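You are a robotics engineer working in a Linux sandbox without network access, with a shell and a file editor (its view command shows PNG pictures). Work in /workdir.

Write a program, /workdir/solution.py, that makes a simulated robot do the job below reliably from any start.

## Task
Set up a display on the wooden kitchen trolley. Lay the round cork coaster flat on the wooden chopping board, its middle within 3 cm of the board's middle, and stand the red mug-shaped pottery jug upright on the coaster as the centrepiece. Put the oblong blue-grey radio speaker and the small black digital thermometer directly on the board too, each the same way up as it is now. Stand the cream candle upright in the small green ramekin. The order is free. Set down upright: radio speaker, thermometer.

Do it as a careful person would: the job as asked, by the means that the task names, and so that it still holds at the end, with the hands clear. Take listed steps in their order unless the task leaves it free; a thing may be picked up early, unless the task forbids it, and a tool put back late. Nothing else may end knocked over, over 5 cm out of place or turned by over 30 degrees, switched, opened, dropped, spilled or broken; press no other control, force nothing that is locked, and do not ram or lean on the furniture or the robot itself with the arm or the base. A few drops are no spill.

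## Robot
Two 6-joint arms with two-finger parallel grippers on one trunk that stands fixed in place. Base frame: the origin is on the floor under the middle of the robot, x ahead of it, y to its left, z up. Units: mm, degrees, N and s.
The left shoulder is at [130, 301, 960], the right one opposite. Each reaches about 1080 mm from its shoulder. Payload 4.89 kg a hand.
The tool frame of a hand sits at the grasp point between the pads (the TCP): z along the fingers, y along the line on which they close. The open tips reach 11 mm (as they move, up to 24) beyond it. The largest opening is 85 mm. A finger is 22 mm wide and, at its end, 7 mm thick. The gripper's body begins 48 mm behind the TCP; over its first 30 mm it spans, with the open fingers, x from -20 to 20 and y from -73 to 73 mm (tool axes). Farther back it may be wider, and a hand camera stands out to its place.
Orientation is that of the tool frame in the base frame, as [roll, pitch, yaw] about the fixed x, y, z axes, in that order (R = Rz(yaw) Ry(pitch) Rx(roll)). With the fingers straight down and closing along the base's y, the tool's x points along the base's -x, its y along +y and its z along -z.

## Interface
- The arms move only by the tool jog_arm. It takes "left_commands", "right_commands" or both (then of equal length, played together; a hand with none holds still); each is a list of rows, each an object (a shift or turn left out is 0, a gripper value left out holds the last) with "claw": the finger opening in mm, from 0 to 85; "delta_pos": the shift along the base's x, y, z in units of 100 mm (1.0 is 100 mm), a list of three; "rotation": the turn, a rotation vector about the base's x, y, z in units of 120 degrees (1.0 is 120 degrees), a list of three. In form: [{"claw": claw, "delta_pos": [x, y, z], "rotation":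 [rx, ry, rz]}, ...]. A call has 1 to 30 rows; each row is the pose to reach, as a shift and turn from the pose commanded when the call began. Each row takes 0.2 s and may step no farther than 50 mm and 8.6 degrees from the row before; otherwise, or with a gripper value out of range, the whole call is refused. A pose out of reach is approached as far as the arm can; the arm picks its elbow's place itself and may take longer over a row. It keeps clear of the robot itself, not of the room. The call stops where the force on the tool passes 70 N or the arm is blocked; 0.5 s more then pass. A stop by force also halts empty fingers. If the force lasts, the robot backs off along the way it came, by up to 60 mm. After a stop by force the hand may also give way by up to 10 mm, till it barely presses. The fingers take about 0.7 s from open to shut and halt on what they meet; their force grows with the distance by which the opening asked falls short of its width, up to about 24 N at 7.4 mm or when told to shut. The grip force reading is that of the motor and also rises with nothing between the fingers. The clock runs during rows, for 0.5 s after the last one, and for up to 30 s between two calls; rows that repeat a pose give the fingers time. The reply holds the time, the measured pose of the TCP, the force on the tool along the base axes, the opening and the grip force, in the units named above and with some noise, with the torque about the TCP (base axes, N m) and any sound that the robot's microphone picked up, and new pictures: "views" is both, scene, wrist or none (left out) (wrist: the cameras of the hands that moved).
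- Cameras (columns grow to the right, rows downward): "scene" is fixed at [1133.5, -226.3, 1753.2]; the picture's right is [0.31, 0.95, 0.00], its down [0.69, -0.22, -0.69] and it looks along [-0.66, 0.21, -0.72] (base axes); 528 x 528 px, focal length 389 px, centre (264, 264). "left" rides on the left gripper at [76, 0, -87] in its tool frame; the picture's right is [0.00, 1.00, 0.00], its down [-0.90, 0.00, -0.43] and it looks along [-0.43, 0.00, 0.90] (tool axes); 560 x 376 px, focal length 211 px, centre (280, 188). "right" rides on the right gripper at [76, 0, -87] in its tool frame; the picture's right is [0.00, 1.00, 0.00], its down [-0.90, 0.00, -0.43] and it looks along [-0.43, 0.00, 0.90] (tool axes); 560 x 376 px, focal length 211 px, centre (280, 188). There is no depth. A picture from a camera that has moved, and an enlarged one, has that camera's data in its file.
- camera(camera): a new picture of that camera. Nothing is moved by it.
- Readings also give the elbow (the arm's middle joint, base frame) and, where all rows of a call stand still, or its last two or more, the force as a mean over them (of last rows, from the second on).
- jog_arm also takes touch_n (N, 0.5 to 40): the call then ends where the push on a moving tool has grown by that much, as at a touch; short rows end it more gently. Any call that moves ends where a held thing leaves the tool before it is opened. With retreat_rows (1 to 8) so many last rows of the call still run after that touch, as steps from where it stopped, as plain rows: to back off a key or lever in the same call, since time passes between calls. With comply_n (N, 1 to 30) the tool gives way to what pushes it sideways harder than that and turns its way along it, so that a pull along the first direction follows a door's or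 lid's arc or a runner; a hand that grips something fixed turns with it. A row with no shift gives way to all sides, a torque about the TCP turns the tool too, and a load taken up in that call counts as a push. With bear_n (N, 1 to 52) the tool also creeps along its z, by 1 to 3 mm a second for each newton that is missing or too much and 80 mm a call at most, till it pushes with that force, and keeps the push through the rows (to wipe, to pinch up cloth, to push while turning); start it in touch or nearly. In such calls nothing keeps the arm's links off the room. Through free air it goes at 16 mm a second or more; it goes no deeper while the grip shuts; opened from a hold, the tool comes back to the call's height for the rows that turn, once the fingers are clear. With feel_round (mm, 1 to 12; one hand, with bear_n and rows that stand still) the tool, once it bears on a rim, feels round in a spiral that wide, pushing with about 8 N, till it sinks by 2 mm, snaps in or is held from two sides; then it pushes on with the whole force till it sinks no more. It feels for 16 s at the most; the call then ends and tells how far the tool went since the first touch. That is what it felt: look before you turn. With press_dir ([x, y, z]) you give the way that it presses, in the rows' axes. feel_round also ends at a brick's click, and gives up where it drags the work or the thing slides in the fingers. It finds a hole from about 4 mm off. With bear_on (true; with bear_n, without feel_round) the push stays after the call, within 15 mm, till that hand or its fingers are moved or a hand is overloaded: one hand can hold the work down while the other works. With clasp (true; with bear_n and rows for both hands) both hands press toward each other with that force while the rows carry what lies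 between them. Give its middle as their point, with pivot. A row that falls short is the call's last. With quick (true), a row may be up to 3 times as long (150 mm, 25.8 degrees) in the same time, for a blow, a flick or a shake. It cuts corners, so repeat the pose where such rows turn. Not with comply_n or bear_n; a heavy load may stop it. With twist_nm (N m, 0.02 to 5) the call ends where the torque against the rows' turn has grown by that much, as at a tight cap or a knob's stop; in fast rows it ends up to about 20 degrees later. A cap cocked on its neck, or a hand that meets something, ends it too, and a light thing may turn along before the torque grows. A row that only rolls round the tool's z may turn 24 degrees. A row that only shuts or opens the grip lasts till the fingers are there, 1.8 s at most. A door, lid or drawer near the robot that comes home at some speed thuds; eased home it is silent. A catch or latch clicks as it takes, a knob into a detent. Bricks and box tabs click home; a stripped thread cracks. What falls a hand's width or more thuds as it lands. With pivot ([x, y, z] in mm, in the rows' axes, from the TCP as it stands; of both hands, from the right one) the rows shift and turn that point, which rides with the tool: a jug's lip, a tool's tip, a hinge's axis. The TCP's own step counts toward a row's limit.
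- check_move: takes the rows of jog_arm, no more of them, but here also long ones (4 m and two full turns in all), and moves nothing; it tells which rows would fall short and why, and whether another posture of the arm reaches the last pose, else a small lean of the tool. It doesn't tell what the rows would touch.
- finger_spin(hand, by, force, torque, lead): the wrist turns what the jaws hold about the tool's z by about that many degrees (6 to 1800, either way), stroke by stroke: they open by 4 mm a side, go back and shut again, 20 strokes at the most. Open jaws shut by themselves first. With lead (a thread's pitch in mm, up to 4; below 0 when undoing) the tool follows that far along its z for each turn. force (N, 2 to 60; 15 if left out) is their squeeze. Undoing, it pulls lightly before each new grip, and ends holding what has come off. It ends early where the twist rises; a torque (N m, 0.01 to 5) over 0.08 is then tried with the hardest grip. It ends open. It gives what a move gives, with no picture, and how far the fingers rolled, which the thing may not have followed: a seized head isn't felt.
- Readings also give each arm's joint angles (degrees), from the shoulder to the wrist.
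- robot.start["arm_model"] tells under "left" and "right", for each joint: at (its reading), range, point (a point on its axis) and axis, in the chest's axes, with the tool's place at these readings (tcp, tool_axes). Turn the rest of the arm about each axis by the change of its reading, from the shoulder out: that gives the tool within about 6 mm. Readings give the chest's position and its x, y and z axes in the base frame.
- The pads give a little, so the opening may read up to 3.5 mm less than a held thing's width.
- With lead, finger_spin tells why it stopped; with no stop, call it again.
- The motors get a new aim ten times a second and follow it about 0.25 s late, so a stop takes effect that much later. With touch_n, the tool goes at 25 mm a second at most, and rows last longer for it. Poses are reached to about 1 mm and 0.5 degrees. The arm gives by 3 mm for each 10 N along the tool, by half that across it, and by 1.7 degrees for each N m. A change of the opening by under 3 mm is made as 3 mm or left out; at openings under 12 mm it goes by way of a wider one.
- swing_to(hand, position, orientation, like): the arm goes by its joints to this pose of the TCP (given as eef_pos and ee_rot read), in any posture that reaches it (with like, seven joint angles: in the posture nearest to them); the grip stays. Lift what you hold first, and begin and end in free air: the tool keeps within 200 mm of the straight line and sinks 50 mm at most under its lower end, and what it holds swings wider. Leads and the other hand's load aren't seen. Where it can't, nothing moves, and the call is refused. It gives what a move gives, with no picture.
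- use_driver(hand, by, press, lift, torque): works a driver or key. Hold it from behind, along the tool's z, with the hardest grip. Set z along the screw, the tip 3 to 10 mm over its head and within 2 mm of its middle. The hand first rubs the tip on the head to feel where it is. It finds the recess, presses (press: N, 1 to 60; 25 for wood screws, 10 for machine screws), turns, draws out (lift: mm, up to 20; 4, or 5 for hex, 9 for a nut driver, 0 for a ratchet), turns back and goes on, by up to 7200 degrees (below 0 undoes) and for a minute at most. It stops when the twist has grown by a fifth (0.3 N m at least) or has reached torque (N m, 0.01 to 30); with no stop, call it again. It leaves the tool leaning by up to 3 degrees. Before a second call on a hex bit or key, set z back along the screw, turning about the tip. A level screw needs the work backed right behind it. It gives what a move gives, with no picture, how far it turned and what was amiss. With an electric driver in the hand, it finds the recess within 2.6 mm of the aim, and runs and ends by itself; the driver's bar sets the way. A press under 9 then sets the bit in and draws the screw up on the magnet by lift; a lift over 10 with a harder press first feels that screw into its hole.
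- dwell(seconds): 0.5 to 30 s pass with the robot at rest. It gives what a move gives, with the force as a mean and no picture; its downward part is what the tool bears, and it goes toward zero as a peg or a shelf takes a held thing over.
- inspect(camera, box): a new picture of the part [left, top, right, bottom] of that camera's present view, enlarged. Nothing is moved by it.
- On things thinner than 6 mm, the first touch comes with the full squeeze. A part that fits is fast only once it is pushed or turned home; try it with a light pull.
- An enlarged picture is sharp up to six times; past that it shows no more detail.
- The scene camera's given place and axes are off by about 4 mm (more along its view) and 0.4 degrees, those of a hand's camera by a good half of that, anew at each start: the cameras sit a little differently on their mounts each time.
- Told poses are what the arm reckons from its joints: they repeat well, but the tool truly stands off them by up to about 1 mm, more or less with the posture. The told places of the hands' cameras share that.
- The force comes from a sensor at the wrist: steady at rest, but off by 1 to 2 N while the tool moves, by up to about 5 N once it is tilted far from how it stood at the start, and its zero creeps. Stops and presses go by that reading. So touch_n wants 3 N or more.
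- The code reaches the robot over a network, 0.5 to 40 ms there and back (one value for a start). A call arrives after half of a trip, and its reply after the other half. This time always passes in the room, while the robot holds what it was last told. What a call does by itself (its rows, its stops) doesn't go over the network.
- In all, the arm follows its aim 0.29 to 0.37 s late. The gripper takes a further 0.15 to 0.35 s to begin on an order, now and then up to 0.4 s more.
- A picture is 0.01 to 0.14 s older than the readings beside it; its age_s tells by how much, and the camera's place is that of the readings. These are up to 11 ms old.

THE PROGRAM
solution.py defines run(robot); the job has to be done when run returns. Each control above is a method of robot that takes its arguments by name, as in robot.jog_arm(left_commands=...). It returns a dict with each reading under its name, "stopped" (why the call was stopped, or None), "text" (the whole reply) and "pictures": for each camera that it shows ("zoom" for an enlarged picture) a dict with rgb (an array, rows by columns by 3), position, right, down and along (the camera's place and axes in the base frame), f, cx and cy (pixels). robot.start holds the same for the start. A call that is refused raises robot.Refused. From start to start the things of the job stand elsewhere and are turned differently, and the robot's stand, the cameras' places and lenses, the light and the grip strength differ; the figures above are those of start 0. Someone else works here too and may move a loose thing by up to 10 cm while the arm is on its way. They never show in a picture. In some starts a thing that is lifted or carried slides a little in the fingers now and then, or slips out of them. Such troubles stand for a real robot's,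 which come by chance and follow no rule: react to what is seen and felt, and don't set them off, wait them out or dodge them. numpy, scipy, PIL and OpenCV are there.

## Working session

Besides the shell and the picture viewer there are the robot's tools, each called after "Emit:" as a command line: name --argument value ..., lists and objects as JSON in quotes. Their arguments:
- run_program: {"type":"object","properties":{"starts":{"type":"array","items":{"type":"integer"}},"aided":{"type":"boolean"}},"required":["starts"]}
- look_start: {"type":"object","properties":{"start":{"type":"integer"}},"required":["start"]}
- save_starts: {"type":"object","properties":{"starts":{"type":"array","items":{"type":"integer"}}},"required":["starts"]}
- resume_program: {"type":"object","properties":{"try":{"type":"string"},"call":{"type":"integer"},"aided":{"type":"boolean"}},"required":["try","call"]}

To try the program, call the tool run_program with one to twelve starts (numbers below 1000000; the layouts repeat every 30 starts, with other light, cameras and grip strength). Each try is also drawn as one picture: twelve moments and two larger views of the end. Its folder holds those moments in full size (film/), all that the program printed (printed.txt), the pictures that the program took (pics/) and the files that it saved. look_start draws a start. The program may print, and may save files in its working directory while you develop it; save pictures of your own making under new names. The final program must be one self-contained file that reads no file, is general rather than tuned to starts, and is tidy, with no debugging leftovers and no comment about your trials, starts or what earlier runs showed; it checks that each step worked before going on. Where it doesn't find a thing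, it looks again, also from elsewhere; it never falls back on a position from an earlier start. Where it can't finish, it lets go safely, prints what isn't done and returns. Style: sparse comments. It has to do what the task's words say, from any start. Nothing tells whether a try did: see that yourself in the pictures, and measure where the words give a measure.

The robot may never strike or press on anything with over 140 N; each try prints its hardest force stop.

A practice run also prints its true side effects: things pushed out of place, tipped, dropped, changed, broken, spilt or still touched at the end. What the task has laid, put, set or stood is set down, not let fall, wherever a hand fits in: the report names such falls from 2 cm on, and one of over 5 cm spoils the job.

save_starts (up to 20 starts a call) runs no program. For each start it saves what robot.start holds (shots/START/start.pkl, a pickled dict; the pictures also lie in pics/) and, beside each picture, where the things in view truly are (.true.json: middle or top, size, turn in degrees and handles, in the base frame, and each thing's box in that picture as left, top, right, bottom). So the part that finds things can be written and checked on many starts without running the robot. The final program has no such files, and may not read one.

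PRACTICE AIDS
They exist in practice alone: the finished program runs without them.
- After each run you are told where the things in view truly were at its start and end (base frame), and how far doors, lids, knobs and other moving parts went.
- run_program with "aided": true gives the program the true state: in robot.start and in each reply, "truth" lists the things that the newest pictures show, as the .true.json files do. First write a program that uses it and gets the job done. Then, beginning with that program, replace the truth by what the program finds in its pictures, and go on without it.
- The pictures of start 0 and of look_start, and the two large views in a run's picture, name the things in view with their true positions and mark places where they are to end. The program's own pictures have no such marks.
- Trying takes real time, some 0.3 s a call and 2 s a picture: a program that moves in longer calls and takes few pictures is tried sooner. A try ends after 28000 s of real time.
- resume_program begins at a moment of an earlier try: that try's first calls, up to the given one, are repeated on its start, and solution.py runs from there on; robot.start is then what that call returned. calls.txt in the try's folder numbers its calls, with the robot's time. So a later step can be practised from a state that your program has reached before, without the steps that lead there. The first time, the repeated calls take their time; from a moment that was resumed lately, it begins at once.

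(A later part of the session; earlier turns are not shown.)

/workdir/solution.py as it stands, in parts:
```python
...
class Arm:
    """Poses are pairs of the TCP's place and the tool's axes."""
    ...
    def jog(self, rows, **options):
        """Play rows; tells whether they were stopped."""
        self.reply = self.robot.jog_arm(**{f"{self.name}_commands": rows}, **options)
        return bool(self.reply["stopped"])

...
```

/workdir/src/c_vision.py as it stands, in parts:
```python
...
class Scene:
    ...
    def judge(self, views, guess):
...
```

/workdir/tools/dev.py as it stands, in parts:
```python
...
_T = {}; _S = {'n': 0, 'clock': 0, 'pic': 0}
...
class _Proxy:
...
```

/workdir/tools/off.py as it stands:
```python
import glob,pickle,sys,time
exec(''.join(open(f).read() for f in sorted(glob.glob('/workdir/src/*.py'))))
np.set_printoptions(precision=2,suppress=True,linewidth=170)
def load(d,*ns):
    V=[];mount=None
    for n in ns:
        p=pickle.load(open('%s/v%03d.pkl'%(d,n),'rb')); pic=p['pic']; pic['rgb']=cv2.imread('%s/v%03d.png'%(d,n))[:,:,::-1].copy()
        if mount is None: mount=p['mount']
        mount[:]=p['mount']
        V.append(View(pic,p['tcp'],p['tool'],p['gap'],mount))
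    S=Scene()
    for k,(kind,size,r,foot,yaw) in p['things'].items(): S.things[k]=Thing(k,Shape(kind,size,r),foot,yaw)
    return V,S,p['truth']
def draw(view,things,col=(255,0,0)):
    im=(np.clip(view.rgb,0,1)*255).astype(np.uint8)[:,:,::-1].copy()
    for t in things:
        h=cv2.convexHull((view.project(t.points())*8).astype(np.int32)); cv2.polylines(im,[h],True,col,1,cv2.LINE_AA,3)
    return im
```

```bash
cd /workdir; python3 tools/sum.py 011
```

```text
== runs/011_start1 131  278.8 END cpu 25 low ra0.51 th0.51
== runs/011_start2 143  282.0 END cpu 32 low ra0.53 ca0.48 th0.44
     80  171.3   jog l 3  claw=0.0 [772.7, 298.9, 975.9] [-179.8, -0.1, 134.8] F [0.0, 0.6, 0.0] gap 0.0 STOP stopped in row 3 (left hand): the held thing left the tool; the commanded pose is now the measured one 
     81  173.5 TROUBLE take the fingers did not close on the jug
     93  198.5    TRUE jug [598.0, 253.0, 992.0] yaw 66.0 tilt 4 foot [938.0, 1047.0]  (in jug, from [786. 235. 950.])
     95  201.0    TRUE jug [516.0, 273.0, 993.0] yaw 66.0 tilt 4 foot [939.0, 1048.0]  (in jug, from [598. 253. 992.])
     96  202.8    TRUE jug [516.0, 272.0, 974.0] yaw 66.0 tilt 4 foot [920.0, 1028.0]  (in jug, from [516. 273. 993.])
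    123  251.2 TROUBLE choose_grip no room to take and place the thermometer
    127  257.2 TROUBLE choose_grip no room to take and place the thermometer
    131  263.3 TROUBLE choose_grip no room to take and place the thermometer
    135  268.9 TROUBLE choose_grip no room to take and place the thermometer
    139  275.9 TROUBLE choose_grip no room to take and place the thermometer
== runs/011_start3 129  266.8 END cpu 22 low ra0.54
== runs/011_start4 138  289.1 END cpu 29 low ra0.45 th0.52
     93  196.9 TROUBLE choose_grip no room to take and place the speaker
     97  202.9 TROUBLE choose_grip no room to take and place the speaker
== runs/011_start5 130  277.3 END cpu 23 low ra0.41
== runs/011_start6 130  279.2 END cpu 23 low ra0.39
     31   71.7   LOC2 True ramekin  [622.8 444.  900. ] yaw 0 score 0.39 err [0.8 8. ] 
== runs/011_start7 131  273.5 END cpu 23 low ra0.44
     31   70.2   LOC2 True ramekin  [629.3 490.  900. ] yaw 0 score 0.44 err [ 3.3 12. ] 
== runs/011_start8 151  318.2 END cpu 37 low ju0.27 ra0.48 co0.37
     61  139.0   jog r 19   [542.2, 161.3, 987.0] [118.1, 0.2, 158.0] F [-0.7, -0.8, -0.1] gap 0.0 STOP stopped in row 19 (right hand): the held thing left the tool; the commanded pose is now the measured one 
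     61  139.0 TROUBLE lay_coaster the right arm was stopped: stopped in row 19 (right hand): the held thing left the tool; the commanded pose is now the measured one
     75  168.2    TRUE jug [668.0, 249.0, 964.0] yaw 82.0 tilt 43 foot [883.0, 1046.0]  (in jug, from [820. 271. 950.])
     77  170.8    TRUE coaster [547.0, 226.0, 920.0] yaw -11.0 tilt 0 foot [918.0, 923.0]  (in jug, from [563. 222. 920.])
     77  170.8    TRUE jug [589.0, 221.0, 965.0] yaw 82.0 tilt 42 foot [883.0, 1046.0]  (in jug, from [668. 249. 964.])
     79  173.4    TRUE coaster [538.0, 229.0, 920.0] yaw -10.0 tilt 0 foot [918.0, 923.0]  (in jug, from [547. 226. 920.])
     79  173.4    TRUE jug [559.0, 232.0, 947.0] yaw 61.0 tilt 88 foot [886.0, 1008.0]  (in jug, from [589. 221. 965.])
     83  177.8   LOC1 False jug  [565.2 222.7 923. ] yaw 90 score 0.71 err [16.4  9.1] 29
     83  177.8 TROUBLE examine the jug is not where it was expected
     87  184.1   LOC2 True jug  [516.5 236.4 918. ] yaw 348 score 0.33 err [-32.4  22.8] -73
     89  188.9   LOC1 False coaster  [539.1 229.4 918. ] yaw 0 score 0.54 err [1.1 0.4] 
     89  188.9 TROUBLE examine the coaster is not where it was expected
     93  195.0   LOC2 True jug  [519.4 234.7 923. ] yaw 348 score 0.29 err [-29.4  21. ] -73
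    112  240.7   LOC2 True jug  [519.7 234.9 923. ] yaw 348 score 0.28 err [-30.1  21.2] -73
== runs/011_start9 131  270.8 END cpu 22 low 
== runs/011_start10 130  277.1 END cpu 25 low ra0.51 co0.49
== runs/011_start11 130  275.9 END cpu 23 low ra0.44
     32   78.5   LOC2 True ramekin  [651.4 470.4 900. ] yaw 0 score 0.45 err [4.4 7.4] 
     94  204.1   LOC2 True ramekin  [652.3 472.5 900. ] yaw 0 score 0.44 err [5.3 9.5] 
== runs/011_start12 130  273.0 END cpu 21 low ra0.53
```

```bash
cd /workdir; f() { sed -n "/^ *$2 /,/^ *$3 /p" runs/$1/log.txt | grep -v "LOC2\|search\|> \|picture" | cut -c1-200; }; echo 2; f 011_start2 74 98; echo 7;  f 011_start7 60 72; grep -E "TRUE board|UPDATE" runs/011_start7/log.txt | cut -c1-150; echo 8; f 011_start8 59 83
```

```text
2
 74  161.4   jog l 10   [772.3, 300.8, 1075.9] [-179.9, -0.1, 138.1] F [-0.3, 0.3, -0.8] T [-0.06, -0.03, 0.0] gap 85.1  
 75  161.4   LOC1 True jug  [772.5 298.7 900. ] yaw 90 score 0.71 err [ 2.5 -1.3] 0
 75  161.4   grip Grip(turn=45, width=69, height=76, opening=85) goal [511.2 256.8 923. ] 90
 76  162.7   jog l 3  claw=85.0 [772.3, 300.8, 1075.9] [-179.9, -0.1, 138.1] F [0.1, 0.4, -0.7] T [-0.07, 0.01, 0.01] gap 85.1  
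 77  163.9   jog l 3   [773.1, 298.5, 1074.7] [179.8, 0.2, 135.1] F [-0.2, 0.5, -0.1] T [-0.09, -0.02, 0.01] gap 85.1  
 78  165.2   jog l 3   [772.3, 298.2, 1044.7] [179.8, 0.1, 135.1] F [0.3, 0.4, -0.6] T [-0.07, 0.04, 0.02] gap 85.1  
 78  165.2    TRUE jug [773.0, 240.0, 950.0] yaw 91.0 tilt 0 foot [900.0, 1000.0]
 79  168.9   jog l 6 {'touch_n': 4.0}  [772.8, 298.7, 976.0] [-179.8, -0.2, 135.1] F [0.3, 0.2, -0.3] T [-0.03, 0.05, 0.02] gap 85.1  
 80  171.3   jog l 3  claw=0.0 [772.7, 298.9, 975.9] [-179.8, -0.1, 134.8] F [0.0, 0.6, 0.0] T [-0.1, 0.0, 0.01] gap 0.0 STOP stopped in row 3 (left hand): the held thing left the tool; the commanded 
 80  171.3    TRUE jug [786.0, 235.0, 950.0] yaw 65.0 tilt 0 foot [900.0, 1000.0]
 81  173.5   jog l 3  claw=85.0 [772.7, 298.9, 975.9] [-179.8, -0.2, 134.9] F [0.0, 0.3, -0.1] T [-0.05, 0.0, 0.01] gap 84.8  
 81  173.5 TROUBLE take the fingers did not close on the jug
 82  176.5   jog l 12   [679.5, 304.8, 1300.3] [179.9, 0.1, 179.9] F [0.2, 0.1, -0.3] T [-0.02, 0.05, 0.0] gap 84.8  
 84  179.6   jog l 12   [400.3, 305.0, 1299.8] [179.9, 0.1, 179.9] F [0.1, 0.5, -0.4] T [-0.08, 0.01, 0.01] gap 84.8  
 85  179.6 UPDATE True board  [511.5 255.7 900. ] yaw -2 score 0.94 err [ 2.5 -0.3] 0 | trolley  [544.7 331.  900. ] yaw -2 score 0.60  ['tin', 'onion']
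 85  179.6   grip Grip(turn=135, width=69, height=76, opening=85) goal [511.1 257.  923. ] 66
 86  185.6   jog l 16   [780.4, 217.0, 1075.1] [-179.8, -0.2, -159.0] F [-0.5, 0.6, -0.2] T [-0.09, -0.07, 0.0] gap 84.8  
 87  185.6   LOC1 True jug  [781.1 216.6 900. ] yaw 66 score 0.65 err [4.  0.6] 1
 87  185.6   grip Grip(turn=135, width=69, height=76, opening=85) goal [511.1 257.  923. ] 66
 88  187.0   jog l 3  claw=85.0 [780.4, 217.1, 1075.0] [-179.8, -0.2, -159.0] F [-0.1, 0.3, -0.2] T [-0.06, -0.02, 0.01] gap 84.8  
 89  188.2   jog l 3   [781.4, 217.2, 1074.9] [-179.8, -0.2, -159.0] F [0.4, 0.7, -0.3] T [-0.11, 0.04, 0.01] gap 84.8  
 90  189.4   jog l 3   [780.8, 216.0, 1044.9] [179.9, 0.4, -159.0] F [-0.2, 0.4, 0.1] T [-0.07, -0.03, 0.01] gap 84.8  
 91  193.2   jog l 6 {'touch_n': 4.0}  [780.6, 216.4, 976.7] [179.7, -0.1, -159.0] F [0.0, 0.5, -0.3] T [-0.08, -0.01, 0.02] gap 84.8  
 92  195.0   jog l 3  claw=0.0 [780.5, 216.5, 977.1] [179.9, -0.1, -159.0] F [0.4, -0.2, 2.5] T [0.01, 0.05, 0.02] gap 68.8  
 93  198.5   jog l 14   [594.5, 236.8, 1016.1] [-180.0, -0.1, -159.0] F [0.0, 0.3, -2.2] T [-0.07, 0.0, 0.02] gap 68.4  
 93  198.5    TRUE jug [598.0, 253.0, 992.0] yaw 66.0 tilt 4 foot [938.0, 1047.0]
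 94  198.5   LOC1 True coaster  [512.5 256.3 918. ] yaw 0 score 0.82 err [ 3.5 -0.7] 
 95  201.0   jog l 9   [512.4, 256.2, 1016.8] [-180.0, -0.2, -159.0] F [0.3, 0.0, -2.2] T [-0.02, 0.05, 0.01] gap 68.4  
 95  201.0    TRUE jug [516.0, 273.0, 993.0] yaw 66.0 tilt 4 foot [939.0, 1048.0]
 96  202.8   jog l 4 {'touch_n': 4.0}  [512.5, 256.3, 997.5] [-179.8, 0.3, -159.0] F [0.2, 0.3, -2.0] T [-0.08, 0.03, 0.02] gap 68.4 STOP stopped in row 3 (left hand): the force on the tool changed by
 96  202.8    TRUE jug [516.0, 272.0, 974.0] yaw 66.0 tilt 4 foot [920.0, 1028.0]
 97  204.4   jog l 3  claw=85.0 [512.5, 256.4, 997.5] [-179.8, 0.2, -159.0] F [0.3, -0.1, 0.0] T [-0.01, 0.04, 0.01] gap 85.1  
 97  204.4    TRUE jug [513.0, 271.0, 973.0] yaw 66.0 tilt 0 foot [923.0, 1023.0]
 98  206.6   jog l 8   [512.7, 256.1, 1063.2] [-179.8, 0.3, -159.0] F [0.0, 0.3, -0.5] T [-0.05, 0.0, 0.0] gap 85.1  
7
 60  134.7   jog r 21   [504.8, 134.8, 987.4] [118.0, -0.1, 157.9] F [3.2, -0.1, 2.5] T [-0.32, 0.36, 0.38] gap 4.8  
 60  134.7    TRUE coaster [522.0, 177.0, 963.0] yaw -2.0 tilt 28 foot [931.0, 996.0]
 61  136.5   jog r 4 {'touch_n': 3}  [504.6, 134.6, 966.3] [118.0, -0.1, 157.9] F [3.2, -0.1, 2.1] T [-0.27, 0.33, 0.39] gap 4.8 STOP stopped in row 3 (right hand): the force on the tool changed by as
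 61  136.5    TRUE coaster [522.0, 176.0, 943.0] yaw -2.0 tilt 28 foot [910.0, 975.0]
 62  138.4   jog r 3  claw=36.0 [504.6, 134.5, 966.6] [117.8, 0.1, 157.9] F [3.0, -0.3, 2.4] T [-0.29, 0.32, 0.37] gap 35.9  
 62  138.4    TRUE coaster [521.0, 173.0, 936.0] yaw -1.0 tilt 18 foot [913.0, 959.0]
 63  141.5   jog r 12   [509.5, 146.2, 955.7] [140.0, -0.3, 158.2] F [2.3, -0.2, 1.5] T [-0.13, 0.31, 0.22] gap 35.9  
 63  141.5    TRUE coaster [523.0, 181.0, 931.0] yaw 0.0 tilt 13 foot [914.0, 949.0]
 64  144.2   jog r 10   [492.9, 104.6, 955.1] [139.9, -0.3, 158.2] F [2.6, 0.2, 1.6] T [-0.16, 0.36, 0.23] gap 35.9  
 64  144.2    TRUE coaster [523.0, 180.0, 920.0] yaw 1.0 tilt 0 foot [918.0, 923.0]
 65  146.0   jog r 6   [492.4, 104.5, 1055.2] [139.9, -0.3, 158.2] F [2.6, -0.1, 0.9] T [-0.07, 0.34, 0.21] gap 35.9  
 66  147.3   jog r 3   [492.4, 104.4, 1075.0] [139.9, -0.3, 158.2] F [2.4, -0.4, 1.4] T [-0.09, 0.33, 0.22] gap 35.9  
 67  150.8   jog r 14   [450.4, -399.8, 1200.0] [-179.9, 0.5, -180.0] F [0.0, 0.1, -0.4] T [0.01, 0.04, -0.01] gap 35.9  
 68  153.9   jog l 12   [493.4, 180.0, 1075.1] [-180.0, 0.0, 180.0] F [-0.6, 1.0, 0.2] T [-0.13, -0.09, 0.01] gap 84.7  
 69  153.9   LOC1 True coaster  [522.6 181.  918. ] yaw 0 score 0.90 err [-0.4  1. ] 
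 70  157.0   jog l 12   [399.8, 304.8, 1300.2] [-180.0, 0.0, 180.0] F [-0.5, -0.1, 0.2] T [0.02, -0.07, -0.01] gap 84.7  
 72  160.1   jog l 12   [679.8, 305.1, 1299.6] [-180.0, 0.0, 180.0] F [-0.9, 0.6, -0.1] T [-0.08, -0.13, 0.0] gap 84.7  
  0    0.0    TRUE board [546.0, 178.0, 909.0] yaw 180.0 tilt 0 foot [900.0, 918.0]
 11   20.7 UPDATE True board  [523.4 180.  900. ] yaw -1 score 0.71 err [-22.6   2. ] -1 | trolley  [592.9 281.3 900. ] yaw -2 score 0.63  ['tin', 'on
 31   70.2 UPDATE True board  [523.2 179.8 900. ] yaw -0 score 0.86 err [-22.8   1.8] 1 | trolley  [592.9 281.3 900. ] yaw -2 score 0.63  ['tin', 'oni
 73  160.1 UPDATE True board  [523.1 180.  900. ] yaw -1 score 0.86 err [-22.9   2. ] 0 | trolley  [592.9 281.3 900. ] yaw -2 score 0.63  ['tin', 'oni
 93  195.7 UPDATE True board  [523.5 179.9 900. ] yaw -1 score 0.86 err [-22.5   1.9] 0 | trolley  [592.9 281.3 900. ] yaw -2 score 0.63  ['tin', 'oni
112  236.1 UPDATE True board  [523.4 179.9 900. ] yaw -0 score 0.85 err [-22.6   1.9] 1 | trolley  [592.9 281.3 900. ] yaw -2 score 0.63  ['tin', 'oni
131  273.5 UPDATE True board  [523.5 179.8 900. ] yaw -1 score 0.85 err [-22.5   1.8] 0 | trolley  [592.9 281.3 900. ] yaw -2 score 0.63  ['tin', 'oni
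8
 59  131.2   jog l 16   [499.9, 400.2, 1300.0] [-179.9, -0.1, 179.9] F [0.0, -0.4, 0.6] T [0.04, -0.04, 0.04] gap 85.3  
 60  134.5   jog r 13   [801.4, 6.0, 986.9] [117.7, 0.0, 158.1] F [-0.5, -0.3, -0.2] T [0.04, -0.06, -0.08] gap 4.9  
 60  134.5    TRUE coaster [818.0, 48.0, 964.0] yaw -2.0 tilt 28 foot [932.0, 997.0]
 61  139.0   jog r 19   [542.2, 161.3, 987.0] [118.1, 0.2, 158.0] F [-0.7, -0.8, -0.1] T [0.09, -0.08, -0.07] gap 0.0 STOP stopped in row 19 (right hand): the held thing left the tool; the commanded p
 61  139.0    TRUE coaster [563.0, 222.0, 920.0] yaw 0.0 tilt 0 foot [918.0, 923.0]
 61  139.0 TROUBLE lay_coaster the right arm was stopped: stopped in row 19 (right hand): the held thing left the tool; the commanded pose is now the measured one
 62  140.5   jog r 4   [542.5, 161.5, 1075.0] [118.1, 0.2, 158.0] F [-0.5, -0.3, -0.4] T [0.08, -0.08, -0.1] gap 0.0  
 63  144.7   jog r 18   [449.8, -400.5, 1200.0] [180.0, -0.1, -180.0] F [0.0, -0.3, -0.1] T [0.05, 0.01, 0.01] gap 0.0  
 64  147.0   jog l 8   [400.3, 305.1, 1299.6] [-179.9, -0.1, 179.9] F [0.1, 0.8, 0.9] T [-0.08, 0.0, 0.01] gap 85.3  
 66  150.1   jog l 12   [679.6, 304.5, 1299.8] [-179.9, 0.0, 179.9] F [-0.2, 0.3, 0.8] T [-0.06, -0.03, 0.02] gap 85.3  
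 67  150.1 UPDATE True board  [560.5 206.1 900. ] yaw -2 score 0.93 err [1.5 0.1] -0 | trolley  [594.1 281.3 900. ] yaw -2 score 0.63  ['tin', 'onion']
 67  150.1   grip Grip(turn=45, width=69, height=76, opening=85) goal [563.9 223.1 923. ] 93
 68  155.0   jog l 12   [821.9, 250.5, 1075.4] [179.6, 0.3, 138.3] F [-0.6, 0.6, 0.5] T [-0.09, -0.12, 0.02] gap 85.3  
 69  155.0   LOC1 True jug  [822.2 249.4 900. ] yaw 90 score 0.71 err [ 2.2 -0.6] 0
 69  155.0   grip Grip(turn=45, width=69, height=76, opening=85) goal [563.9 223.1 923. ] 90
 70  156.5   jog l 3  claw=85.0 [821.9, 250.6, 1075.4] [179.6, 0.3, 138.3] F [-0.5, 1.0, 0.3] T [-0.15, -0.1, 0.02] gap 85.3  
 71  157.7   jog l 3   [823.0, 249.3, 1075.5] [-179.9, -0.2, 135.0] F [-0.4, 0.8, 0.7] T [-0.1, -0.09, 0.05] gap 85.3  
 72  159.0   jog l 3   [821.9, 249.6, 1044.8] [-179.9, -0.2, 135.0] F [-0.3, 0.4, 1.3] T [-0.05, -0.06, 0.03] gap 85.3  
 73  162.8   jog l 6 {'touch_n': 4.0}  [821.7, 249.5, 975.9] [179.7, 0.1, 135.0] F [-0.5, 0.2, 0.9] T [-0.04, -0.07, 0.04] gap 85.3  
 74  164.5   jog l 3  claw=0.0 [821.6, 249.4, 975.7] [179.7, 0.1, 135.0] F [0.0, 0.0, 1.0] T [-0.02, -0.08, 0.04] gap 68.7  
 75  168.2   jog l 15   [644.2, 251.8, 1017.2] [-179.5, 0.3, 135.0] F [0.1, 0.2, 0.9] T [-0.06, -0.03, 0.02] gap 69.3  
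 75  168.2    TRUE jug [668.0, 249.0, 964.0] yaw 82.0 tilt 43 foot [883.0, 1046.0]
 76  168.2   LOC1 True coaster  [565.2 222.7 918. ] yaw 0 score 0.91 err [2.2 0.7] 
 77  170.8   jog l 9   [565.1, 223.2, 1017.3] [-180.0, -0.3, 135.0] F [-0.1, 0.5, -1.0] T [-0.03, 0.04, 0.02] gap 69.3  
 77  170.8    TRUE coaster [547.0, 226.0, 920.0] yaw -11.0 tilt 0 foot [918.0, 923.0]
 77  170.8    TRUE jug [589.0, 221.0, 965.0] yaw 82.0 tilt 42 foot [883.0, 1046.0]
 78  171.7   jog l 4 {'touch_n': 4.0}  [564.9, 223.3, 1017.2] [179.9, -0.3, 135.0] F [-0.5, 0.3, -1.0] T [0.04, -0.05, 0.03] gap 69.3 STOP stopped in row 1 (left hand): the force on the tool changed b
 79  173.4   jog l 3  claw=85.0 [565.0, 223.3, 1017.2] [179.9, -0.3, 135.0] F [-0.2, 0.7, 0.9] T [-0.11, -0.05, 0.02] gap 85.3  
 79  173.4    TRUE coaster [538.0, 229.0, 920.0] yaw -10.0 tilt 0 foot [918.0, 923.0]
 79  173.4    TRUE jug [559.0, 232.0, 947.0] yaw 61.0 tilt 88 foot [886.0, 1008.0]
 80  175.3   jog l 6   [565.1, 223.2, 1062.6] [179.9, -0.2, 135.0] F [-0.1, 0.7, 0.2] T [-0.1, -0.05, 0.01] gap 85.3  
 81  176.5   jog l 3   [565.2, 223.3, 1092.8] [179.9, -0.2, 135.0] F [-0.7, 0.6, 0.2] T [-0.09, -0.1, 0.02] gap 85.3  
 82  177.8   jog l 3  claw=85.0 [565.2, 223.3, 1092.7] [179.9, -0.2, 135.0] F [-0.7, 0.7, 0.0] T [-0.1, -0.1, 0.01] gap 85.3  
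```

```bash
cd /workdir; python3 - <<'E'
exec(open('/workdir/tools/off.py').read())
V,S,T=load('runs/011_start7',4,6,8,11)
S=load('runs/011_start7',14)[1]
ims=[draw(v,[S['board']]) for v in V[:2]]
V,S,T=load('runs/011_start7',29,31); t=S.judge(V,S['ramekin']); print(t)
ims+=[draw(v,[t]) for v in V]
ims+=[cv2.imread('runs/011_start8/v076.png'),cv2.imread('runs/011_start8/v083.png')]
cv2.imwrite('out/a.png',np.vstack([np.hstack(ims[i:i+2]) for i in (0,2,4)]))
E
```

```text
Traceback (most recent call last):
  File "<stdin>", line 3, in <module>
  File "<string>", line 7, in load
FileNotFoundError: [Errno 2] No such file or directory: 'runs/011_start7/v014.pkl'
```

View /workdir/out/a.png

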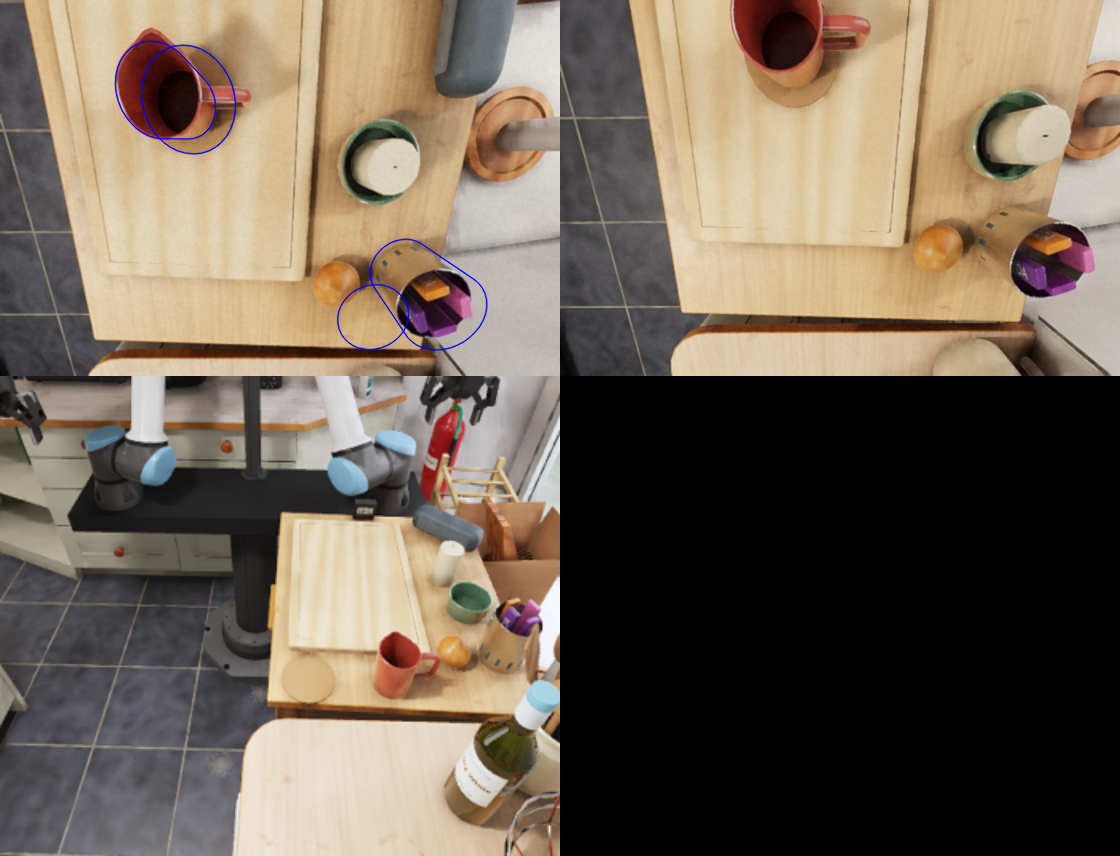

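```bash
cd /workdir; ls runs/011_start7/v*.png | head -8 | xargs -n1 basename | xargs; python3 - <<'E'
exec(open('/workdir/tools/off.py').read())
V,S,T=load('runs/011_start7',4,6,8,11)
S=load('runs/011_start7',29)[1]
ims=[draw(v,[S['board']]) for v in V[:2]]
V,S,T=load('runs/011_start7',29,31); t=S.judge(V,S['ramekin']); print(t)
ims+=[draw(v,[t]) for v in V]
ims+=[cv2.imread('runs/011_start8/v076.png'),cv2.imread('runs/011_start8/v083.png')]
cv2.imwrite('out/b.png',np.vstack([np.hstack(ims[i:i+2]) for i in (0,2,4)]))
E
```

```text
v004.png v006.png v008.png v011.png v013.png v020.png v027.png v029.png
Thing(name='ramekin', shape=Shape(kind='disc', size=(85, 85, 44), rounding=4), foot=array([629.25, 490.01, 900.  ]), yaw=np.float64(0.0), score=np.float64(0.43121564424297265))
```

View /workdir/out/b.png

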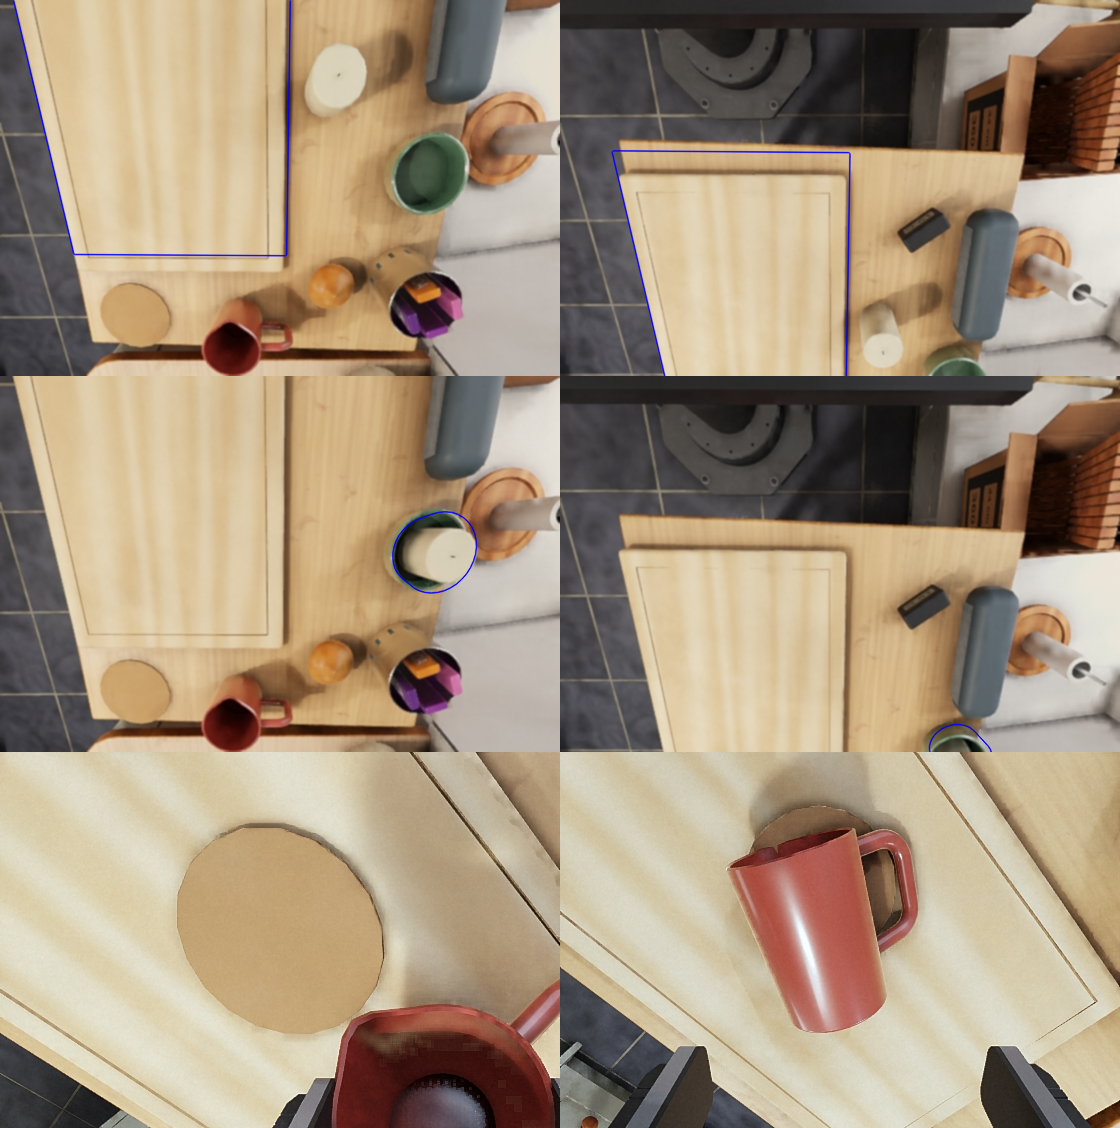

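```bash
cd /workdir; cat > tools/x2.py <<'E'

def run(robot):
    robot = _Proxy(robot)
    L = Arm(robot, 'left')
    def st(tag):
        r = L.reply; t = _T['jug']
        print(tag, r['clock'], L.tcp, 'F', r['left_wrist_force'], 'T', r['left_wrist_torque'], L.gap, r['left_gripper_force'], 'rel', np.array(t['centre']) - L.tcp, t['tilt'], t['yaw'], r['stopped'])
    st('start')
    for k in range(4):
        L.jog([{'delta_pos': [0, 0, 0.1]}]); st('up')
    for k in range(18):
        L.jog([{'delta_pos': [-0.1, 0, 0]}]); st('x')
    robot.camera(camera='left')
E
cat src/*.py tools/dev.py tools/x2.py > solution.py; sed -n 72,78p runs/011_start8/calls.txt | cut -c1-150
```

```text
72 159.0 s jog_arm
73 162.8 s jog_arm
74 164.5 s jog_arm
75 168.2 s jog_arm
76 168.2 s inspect
77 170.8 s jog_arm
78 171.7 s jog_arm
```

Emit:
resume_program --try "runs/011_start8" --call 74 --aided true

```text
start 8: the program ran to its end; ended at 184 s after 23 calls; force stops 0; side effects: dresser jug is still touched; picture: runs/012_start8/film.png
truly, at the start (base frame, mm): cork coaster middle [815.0, 100.0, 902.0], turned 0.0 degrees; chopping board middle [559.0, 206.0, 909.0], turned -2.0 degrees; pottery jug middle [820.0, 271.0, 950.0], turned 90.0 degrees; radio speaker middle [470.0, 495.0, 931.0], turned 0.0 degrees; room thermometer middle [384.0, 404.0, 927.0], turned 138.0 degrees; candle middle [508.0, 417.0, 950.0], turned -54.0 degrees; ramekin middle [655.0, 450.0, 922.0], turned -179.0 degrees; cocoa sachet middle [735.0, 461.0, 971.0], turned -69.0 degrees; cocoa sachet middle [748.0, 490.0, 974.0], turned -159.0 degrees; cocoa sachet middle [764.0, 448.0, 974.0], turned 21.0 degrees
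truly, at the end (base frame, mm): cork coaster middle [563.0, 222.0, 920.0], turned 0.0 degrees; chopping board middle [559.0, 206.0, 909.0], turned -2.0 degrees; pottery jug middle [641.0, 270.0, 969.0], turned 90.0 degrees; radio speaker middle [470.0, 495.0, 931.0], turned 0.0 degrees; candle middle [657.0, 450.0, 955.0], turned -71.0 degrees; ramekin middle [655.0, 450.0, 922.0], turned -179.0 degrees; onion middle [764.0, 377.0, 932.0], turned 0.0 degrees; kitchen trolley drawer middle [590.0, 209.0, 804.0], slid to 0.0 (shut 0.0, open 280.0); cocoa sachet middle [735.0, 461.0, 971.0], turned -69.0 degrees; cocoa sachet middle [764.0, 448.0, 974.0], turned 21.0 degrees; sachet tin middle [756.0, 469.0, 957.0], turned -2.0 degrees; cocoa sachet middle [748.0, 490.0, 974.0], turned -159.0 degrees; cocoa sachet middle [777.0, 477.0, 971.0], turned 111.0 degrees; wooden turner middle [935.0, 415.0, 1042.0], turned -126.0 degrees; wooden spoon middle [914.0, 450.0, 1043.0], turned -180.0 degrees; utensil crock middle [955.0, 450.0, 972.0], turned 0.0 degrees
truly, parts that move: kitchen trolley drawer slides from 0 (shut) to 280 (open) mm: 0 at the start, 0 to 0 on the way, 0 at the end
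None
up 166.2 [821.9 249.  996.4] F [-0.4, 0.3, 0.5] T [-0.09, -0.03, 0.01] 69.3 19.6 rel [ -1.9  21.  -46.4] 1 90.0 None
up 167.1 [ 821.9  249.3 1005.3] F [-0.4, 0.8, -1.8] T [-0.11, -0.07, 0.0] 69.3 22.4 rel [ -1.9  20.7 -46.3] 1 90.0 None
up 168.0 [ 821.9  249.3 1015.5] F [-0.2, 0.5, -1.5] T [-0.11, -0.05, 0.01] 69.3 21.5 rel [ -1.9  20.7 -45.5] 1 90.0 None
x 168.8 [ 811.5  249.1 1015.7] F [0.3, 0.1, -1.2] T [0.01, 0.0, 0.01] 69.3 21.4 rel [ -1.5  20.9 -45.7] 1 90.0 None
x 169.7 [ 801.8  248.8 1015.6] F [-0.1, 0.5, -1.3] T [-0.07, -0.03, 0.03] 69.3 21.5 rel [ -0.8  21.2 -45.6] 1 90.0 None
x 170.6 [ 791.9  249.5 1015.3] F [0.0, 0.5, -0.9] T [-0.1, 0.0, 0.03] 69.3 21.6 rel [ -0.9  20.5 -46.3] 1 90.0 None
x 171.4 [ 781.7  249.3 1015.3] F [-0.5, 0.6, -1.0] T [-0.09, -0.08, 0.01] 69.3 21.1 rel [ -1.7  20.7 -46.3] 1 90.0 None
x 172.3 [ 772.1  249.  1015.8] F [-0.2, 0.6, -1.2] T [-0.11, -0.08, 0.03] 69.3 21.8 rel [ -1.1  21.  -45.8] 1 90.0 None
x 173.2 [ 761.8  248.7 1015.3] F [-0.1, 0.4, -1.1] T [-0.07, -0.03, 0.03] 69.3 22.4 rel [ -1.8  21.3 -46.3] 1 90.0 None
x 174.0 [ 752.1  249.9 1015.6] F [-0.2, 0.8, -1.7] T [-0.11, -0.06, 0.03] 69.3 21.7 rel [ -1.1  20.1 -46.6] 1 90.0 None
x 174.9 [ 741.8  249.3 1015.2] F [0.1, 0.6, -1.4] T [-0.08, 0.0, 0.02] 69.3 21.6 rel [ -1.8  20.7 -46.2] 1 90.0 None
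x 175.8 [ 731.6  248.9 1015.9] F [-0.2, 0.5, -1.2] T [-0.06, -0.05, 0.01] 69.3 22.2 rel [ -1.6  21.1 -45.9] 1 90.0 None
x 176.6 [ 722.   248.9 1015.9] F [-0.1, 0.7, -1.5] T [-0.11, -0.04, -0.01] 69.3 22.3 rel [ -1.   21.1 -45.9] 1 90.0 None
x 177.5 [ 712.3  249.4 1015.2] F [-0.2, 1.0, -1.6] T [-0.15, -0.06, 0.02] 69.3 22.0 rel [ -1.3  20.6 -46.2] 1 90.0 None
x 178.3 [ 702.   248.9 1015.8] F [0.2, 0.3, -1.4] T [-0.05, 0.02, 0.03] 69.3 21.7 rel [ -1.   21.1 -46.8] 1 90.0 None
x 179.2 [ 691.7  248.9 1015.3] F [0.0, 0.2, -1.0] T [-0.01, -0.02, 0.04] 69.3 22.5 rel [ -1.7  21.1 -46.3] 1 90.0 None
x 180.1 [ 682.1  249.8 1015.5] F [-0.2, 0.1, -1.0] T [-0.03, -0.04, 0.02] 69.3 21.1 rel [ -1.1  21.2 -46.5] 1 90.0 None
x 180.9 [ 671.8  249.4 1016.2] F [0.1, 0.5, -1.3] T [-0.07, -0.01, 0.03] 69.3 21.7 rel [ -1.8  20.6 -46.2] 1 90.0 None
x 181.8 [ 661.8  249.2 1015.7] F [0.2, 0.1, -1.0] T [0.0, 0.0, 0.03] 69.3 21.5 rel [ -1.8  20.8 -46.7] 1 90.0 None
x 182.7 [ 652.1  249.  1016.1] F [0.0, 0.2, -1.3] T [-0.03, -0.01, 0.0] 69.3 21.6 rel [ -2.1  21.  -46.1] 1 90.0 None
x 183.5 [ 642.5  248.8 1015.7] F [-0.5, 0.0, -1.0] T [0.0, -0.09, 0.03] 69.3 21.4 rel [ -1.5  21.2 -45.7] 1 90.0 None
```

```bash
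cd /workdir; head -4 runs/012_start8/printed.txt | cut -c1-220; sed -n "/^ *84 /,/^ *90 /p" runs/009_start0/log.txt | grep -c . ; grep -h "TRUE.*tilt [1-9]" runs/011*/log.txt | grep -v coaster | cut -c1-110 | head -20
```

```text
start 164.5 [821.7 249.4 975.9] F [0.0, 0.0, 1.0] T [-0.02, -0.08, 0.04] 68.7 21.7 rel [ -1.7  21.6 -25.9] 0 90.0 None
up 165.4 [821.8 249.4 985.5] F [0.1, 0.1, -1.6] T [-0.06, 0.0, 0.02] 68.4 20.8 rel [ -1.8  21.6 -26.5] 0 90.0 None
up 166.2 [821.9 249.  996.4] F [-0.4, 0.3, 0.5] T [-0.09, -0.03, 0.01] 69.3 19.6 rel [ -1.9  21.  -46.4] 1 90.0 None
up 167.1 [ 821.9  249.3 1005.3] F [-0.4, 0.8, -1.8] T [-0.11, -0.07, 0.0] 69.3 22.4 rel [ -1.9  20.7 -46.3] 1 90.0 None
15
 21   57.8    TRUE candle [585.0, 434.0, 1011.0] yaw -33.0 tilt 1 foot [961.0, 1062.0]
120  262.1    TRUE thermometer [615.0, 240.0, 958.0] yaw 102.0 tilt 2 foot [930.0, 986.0]
121  263.6    TRUE thermometer [642.0, 215.0, 958.0] yaw 96.0 tilt 2 foot [930.0, 986.0]
122  265.1    TRUE thermometer [643.0, 215.0, 946.0] yaw 96.0 tilt 1 foot [918.0, 973.0]
 81  182.6    TRUE jug [644.0, 224.0, 991.0] yaw 90.0 tilt 1 foot [941.0, 1042.0]
119  258.4    TRUE thermometer [619.0, 329.0, 997.0] yaw -102.0 tilt 1 foot [969.0, 1025.0]
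120  261.1    TRUE thermometer [706.0, 203.0, 997.0] yaw -93.0 tilt 1 foot [969.0, 1025.0]
 19   52.7    TRUE candle [674.0, 428.0, 1113.0] yaw 134.0 tilt 1 foot [1063.0, 1163.0]
 20   54.4    TRUE candle [728.0, 433.0, 1113.0] yaw 131.0 tilt 1 foot [1063.0, 1164.0]
 22   57.6    TRUE candle [649.0, 462.0, 1114.0] yaw 131.0 tilt 1 foot [1064.0, 1164.0]
 23   64.9    TRUE candle [649.0, 461.0, 955.0] yaw 131.0 tilt 1 foot [905.0, 1005.0]
102  225.2    TRUE speaker [427.0, 209.0, 962.0] yaw 88.0 tilt 1 foot [930.0, 994.0]
120  261.3    TRUE thermometer [705.0, 201.0, 961.0] yaw 88.0 tilt 1 foot [933.0, 989.0]
121  262.9    TRUE thermometer [705.0, 202.0, 946.0] yaw 88.0 tilt 1 foot [918.0, 973.0]
 21   53.9    TRUE candle [641.0, 441.0, 1012.0] yaw -3.0 tilt 1 foot [962.0, 1062.0]
 83  180.6    TRUE jug [559.0, 229.0, 991.0] yaw 90.0 tilt 1 foot [941.0, 1042.0]
 93  198.5    TRUE jug [598.0, 253.0, 992.0] yaw 66.0 tilt 4 foot [938.0, 1047.0]
 95  201.0    TRUE jug [516.0, 273.0, 993.0] yaw 66.0 tilt 4 foot [939.0, 1048.0]
 96  202.8    TRUE jug [516.0, 272.0, 974.0] yaw 66.0 tilt 4 foot [920.0, 1028.0]
119  252.5    TRUE thermometer [705.0, 200.0, 963.0] yaw 88.0 tilt 1 foot [935.0, 990.0]
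```

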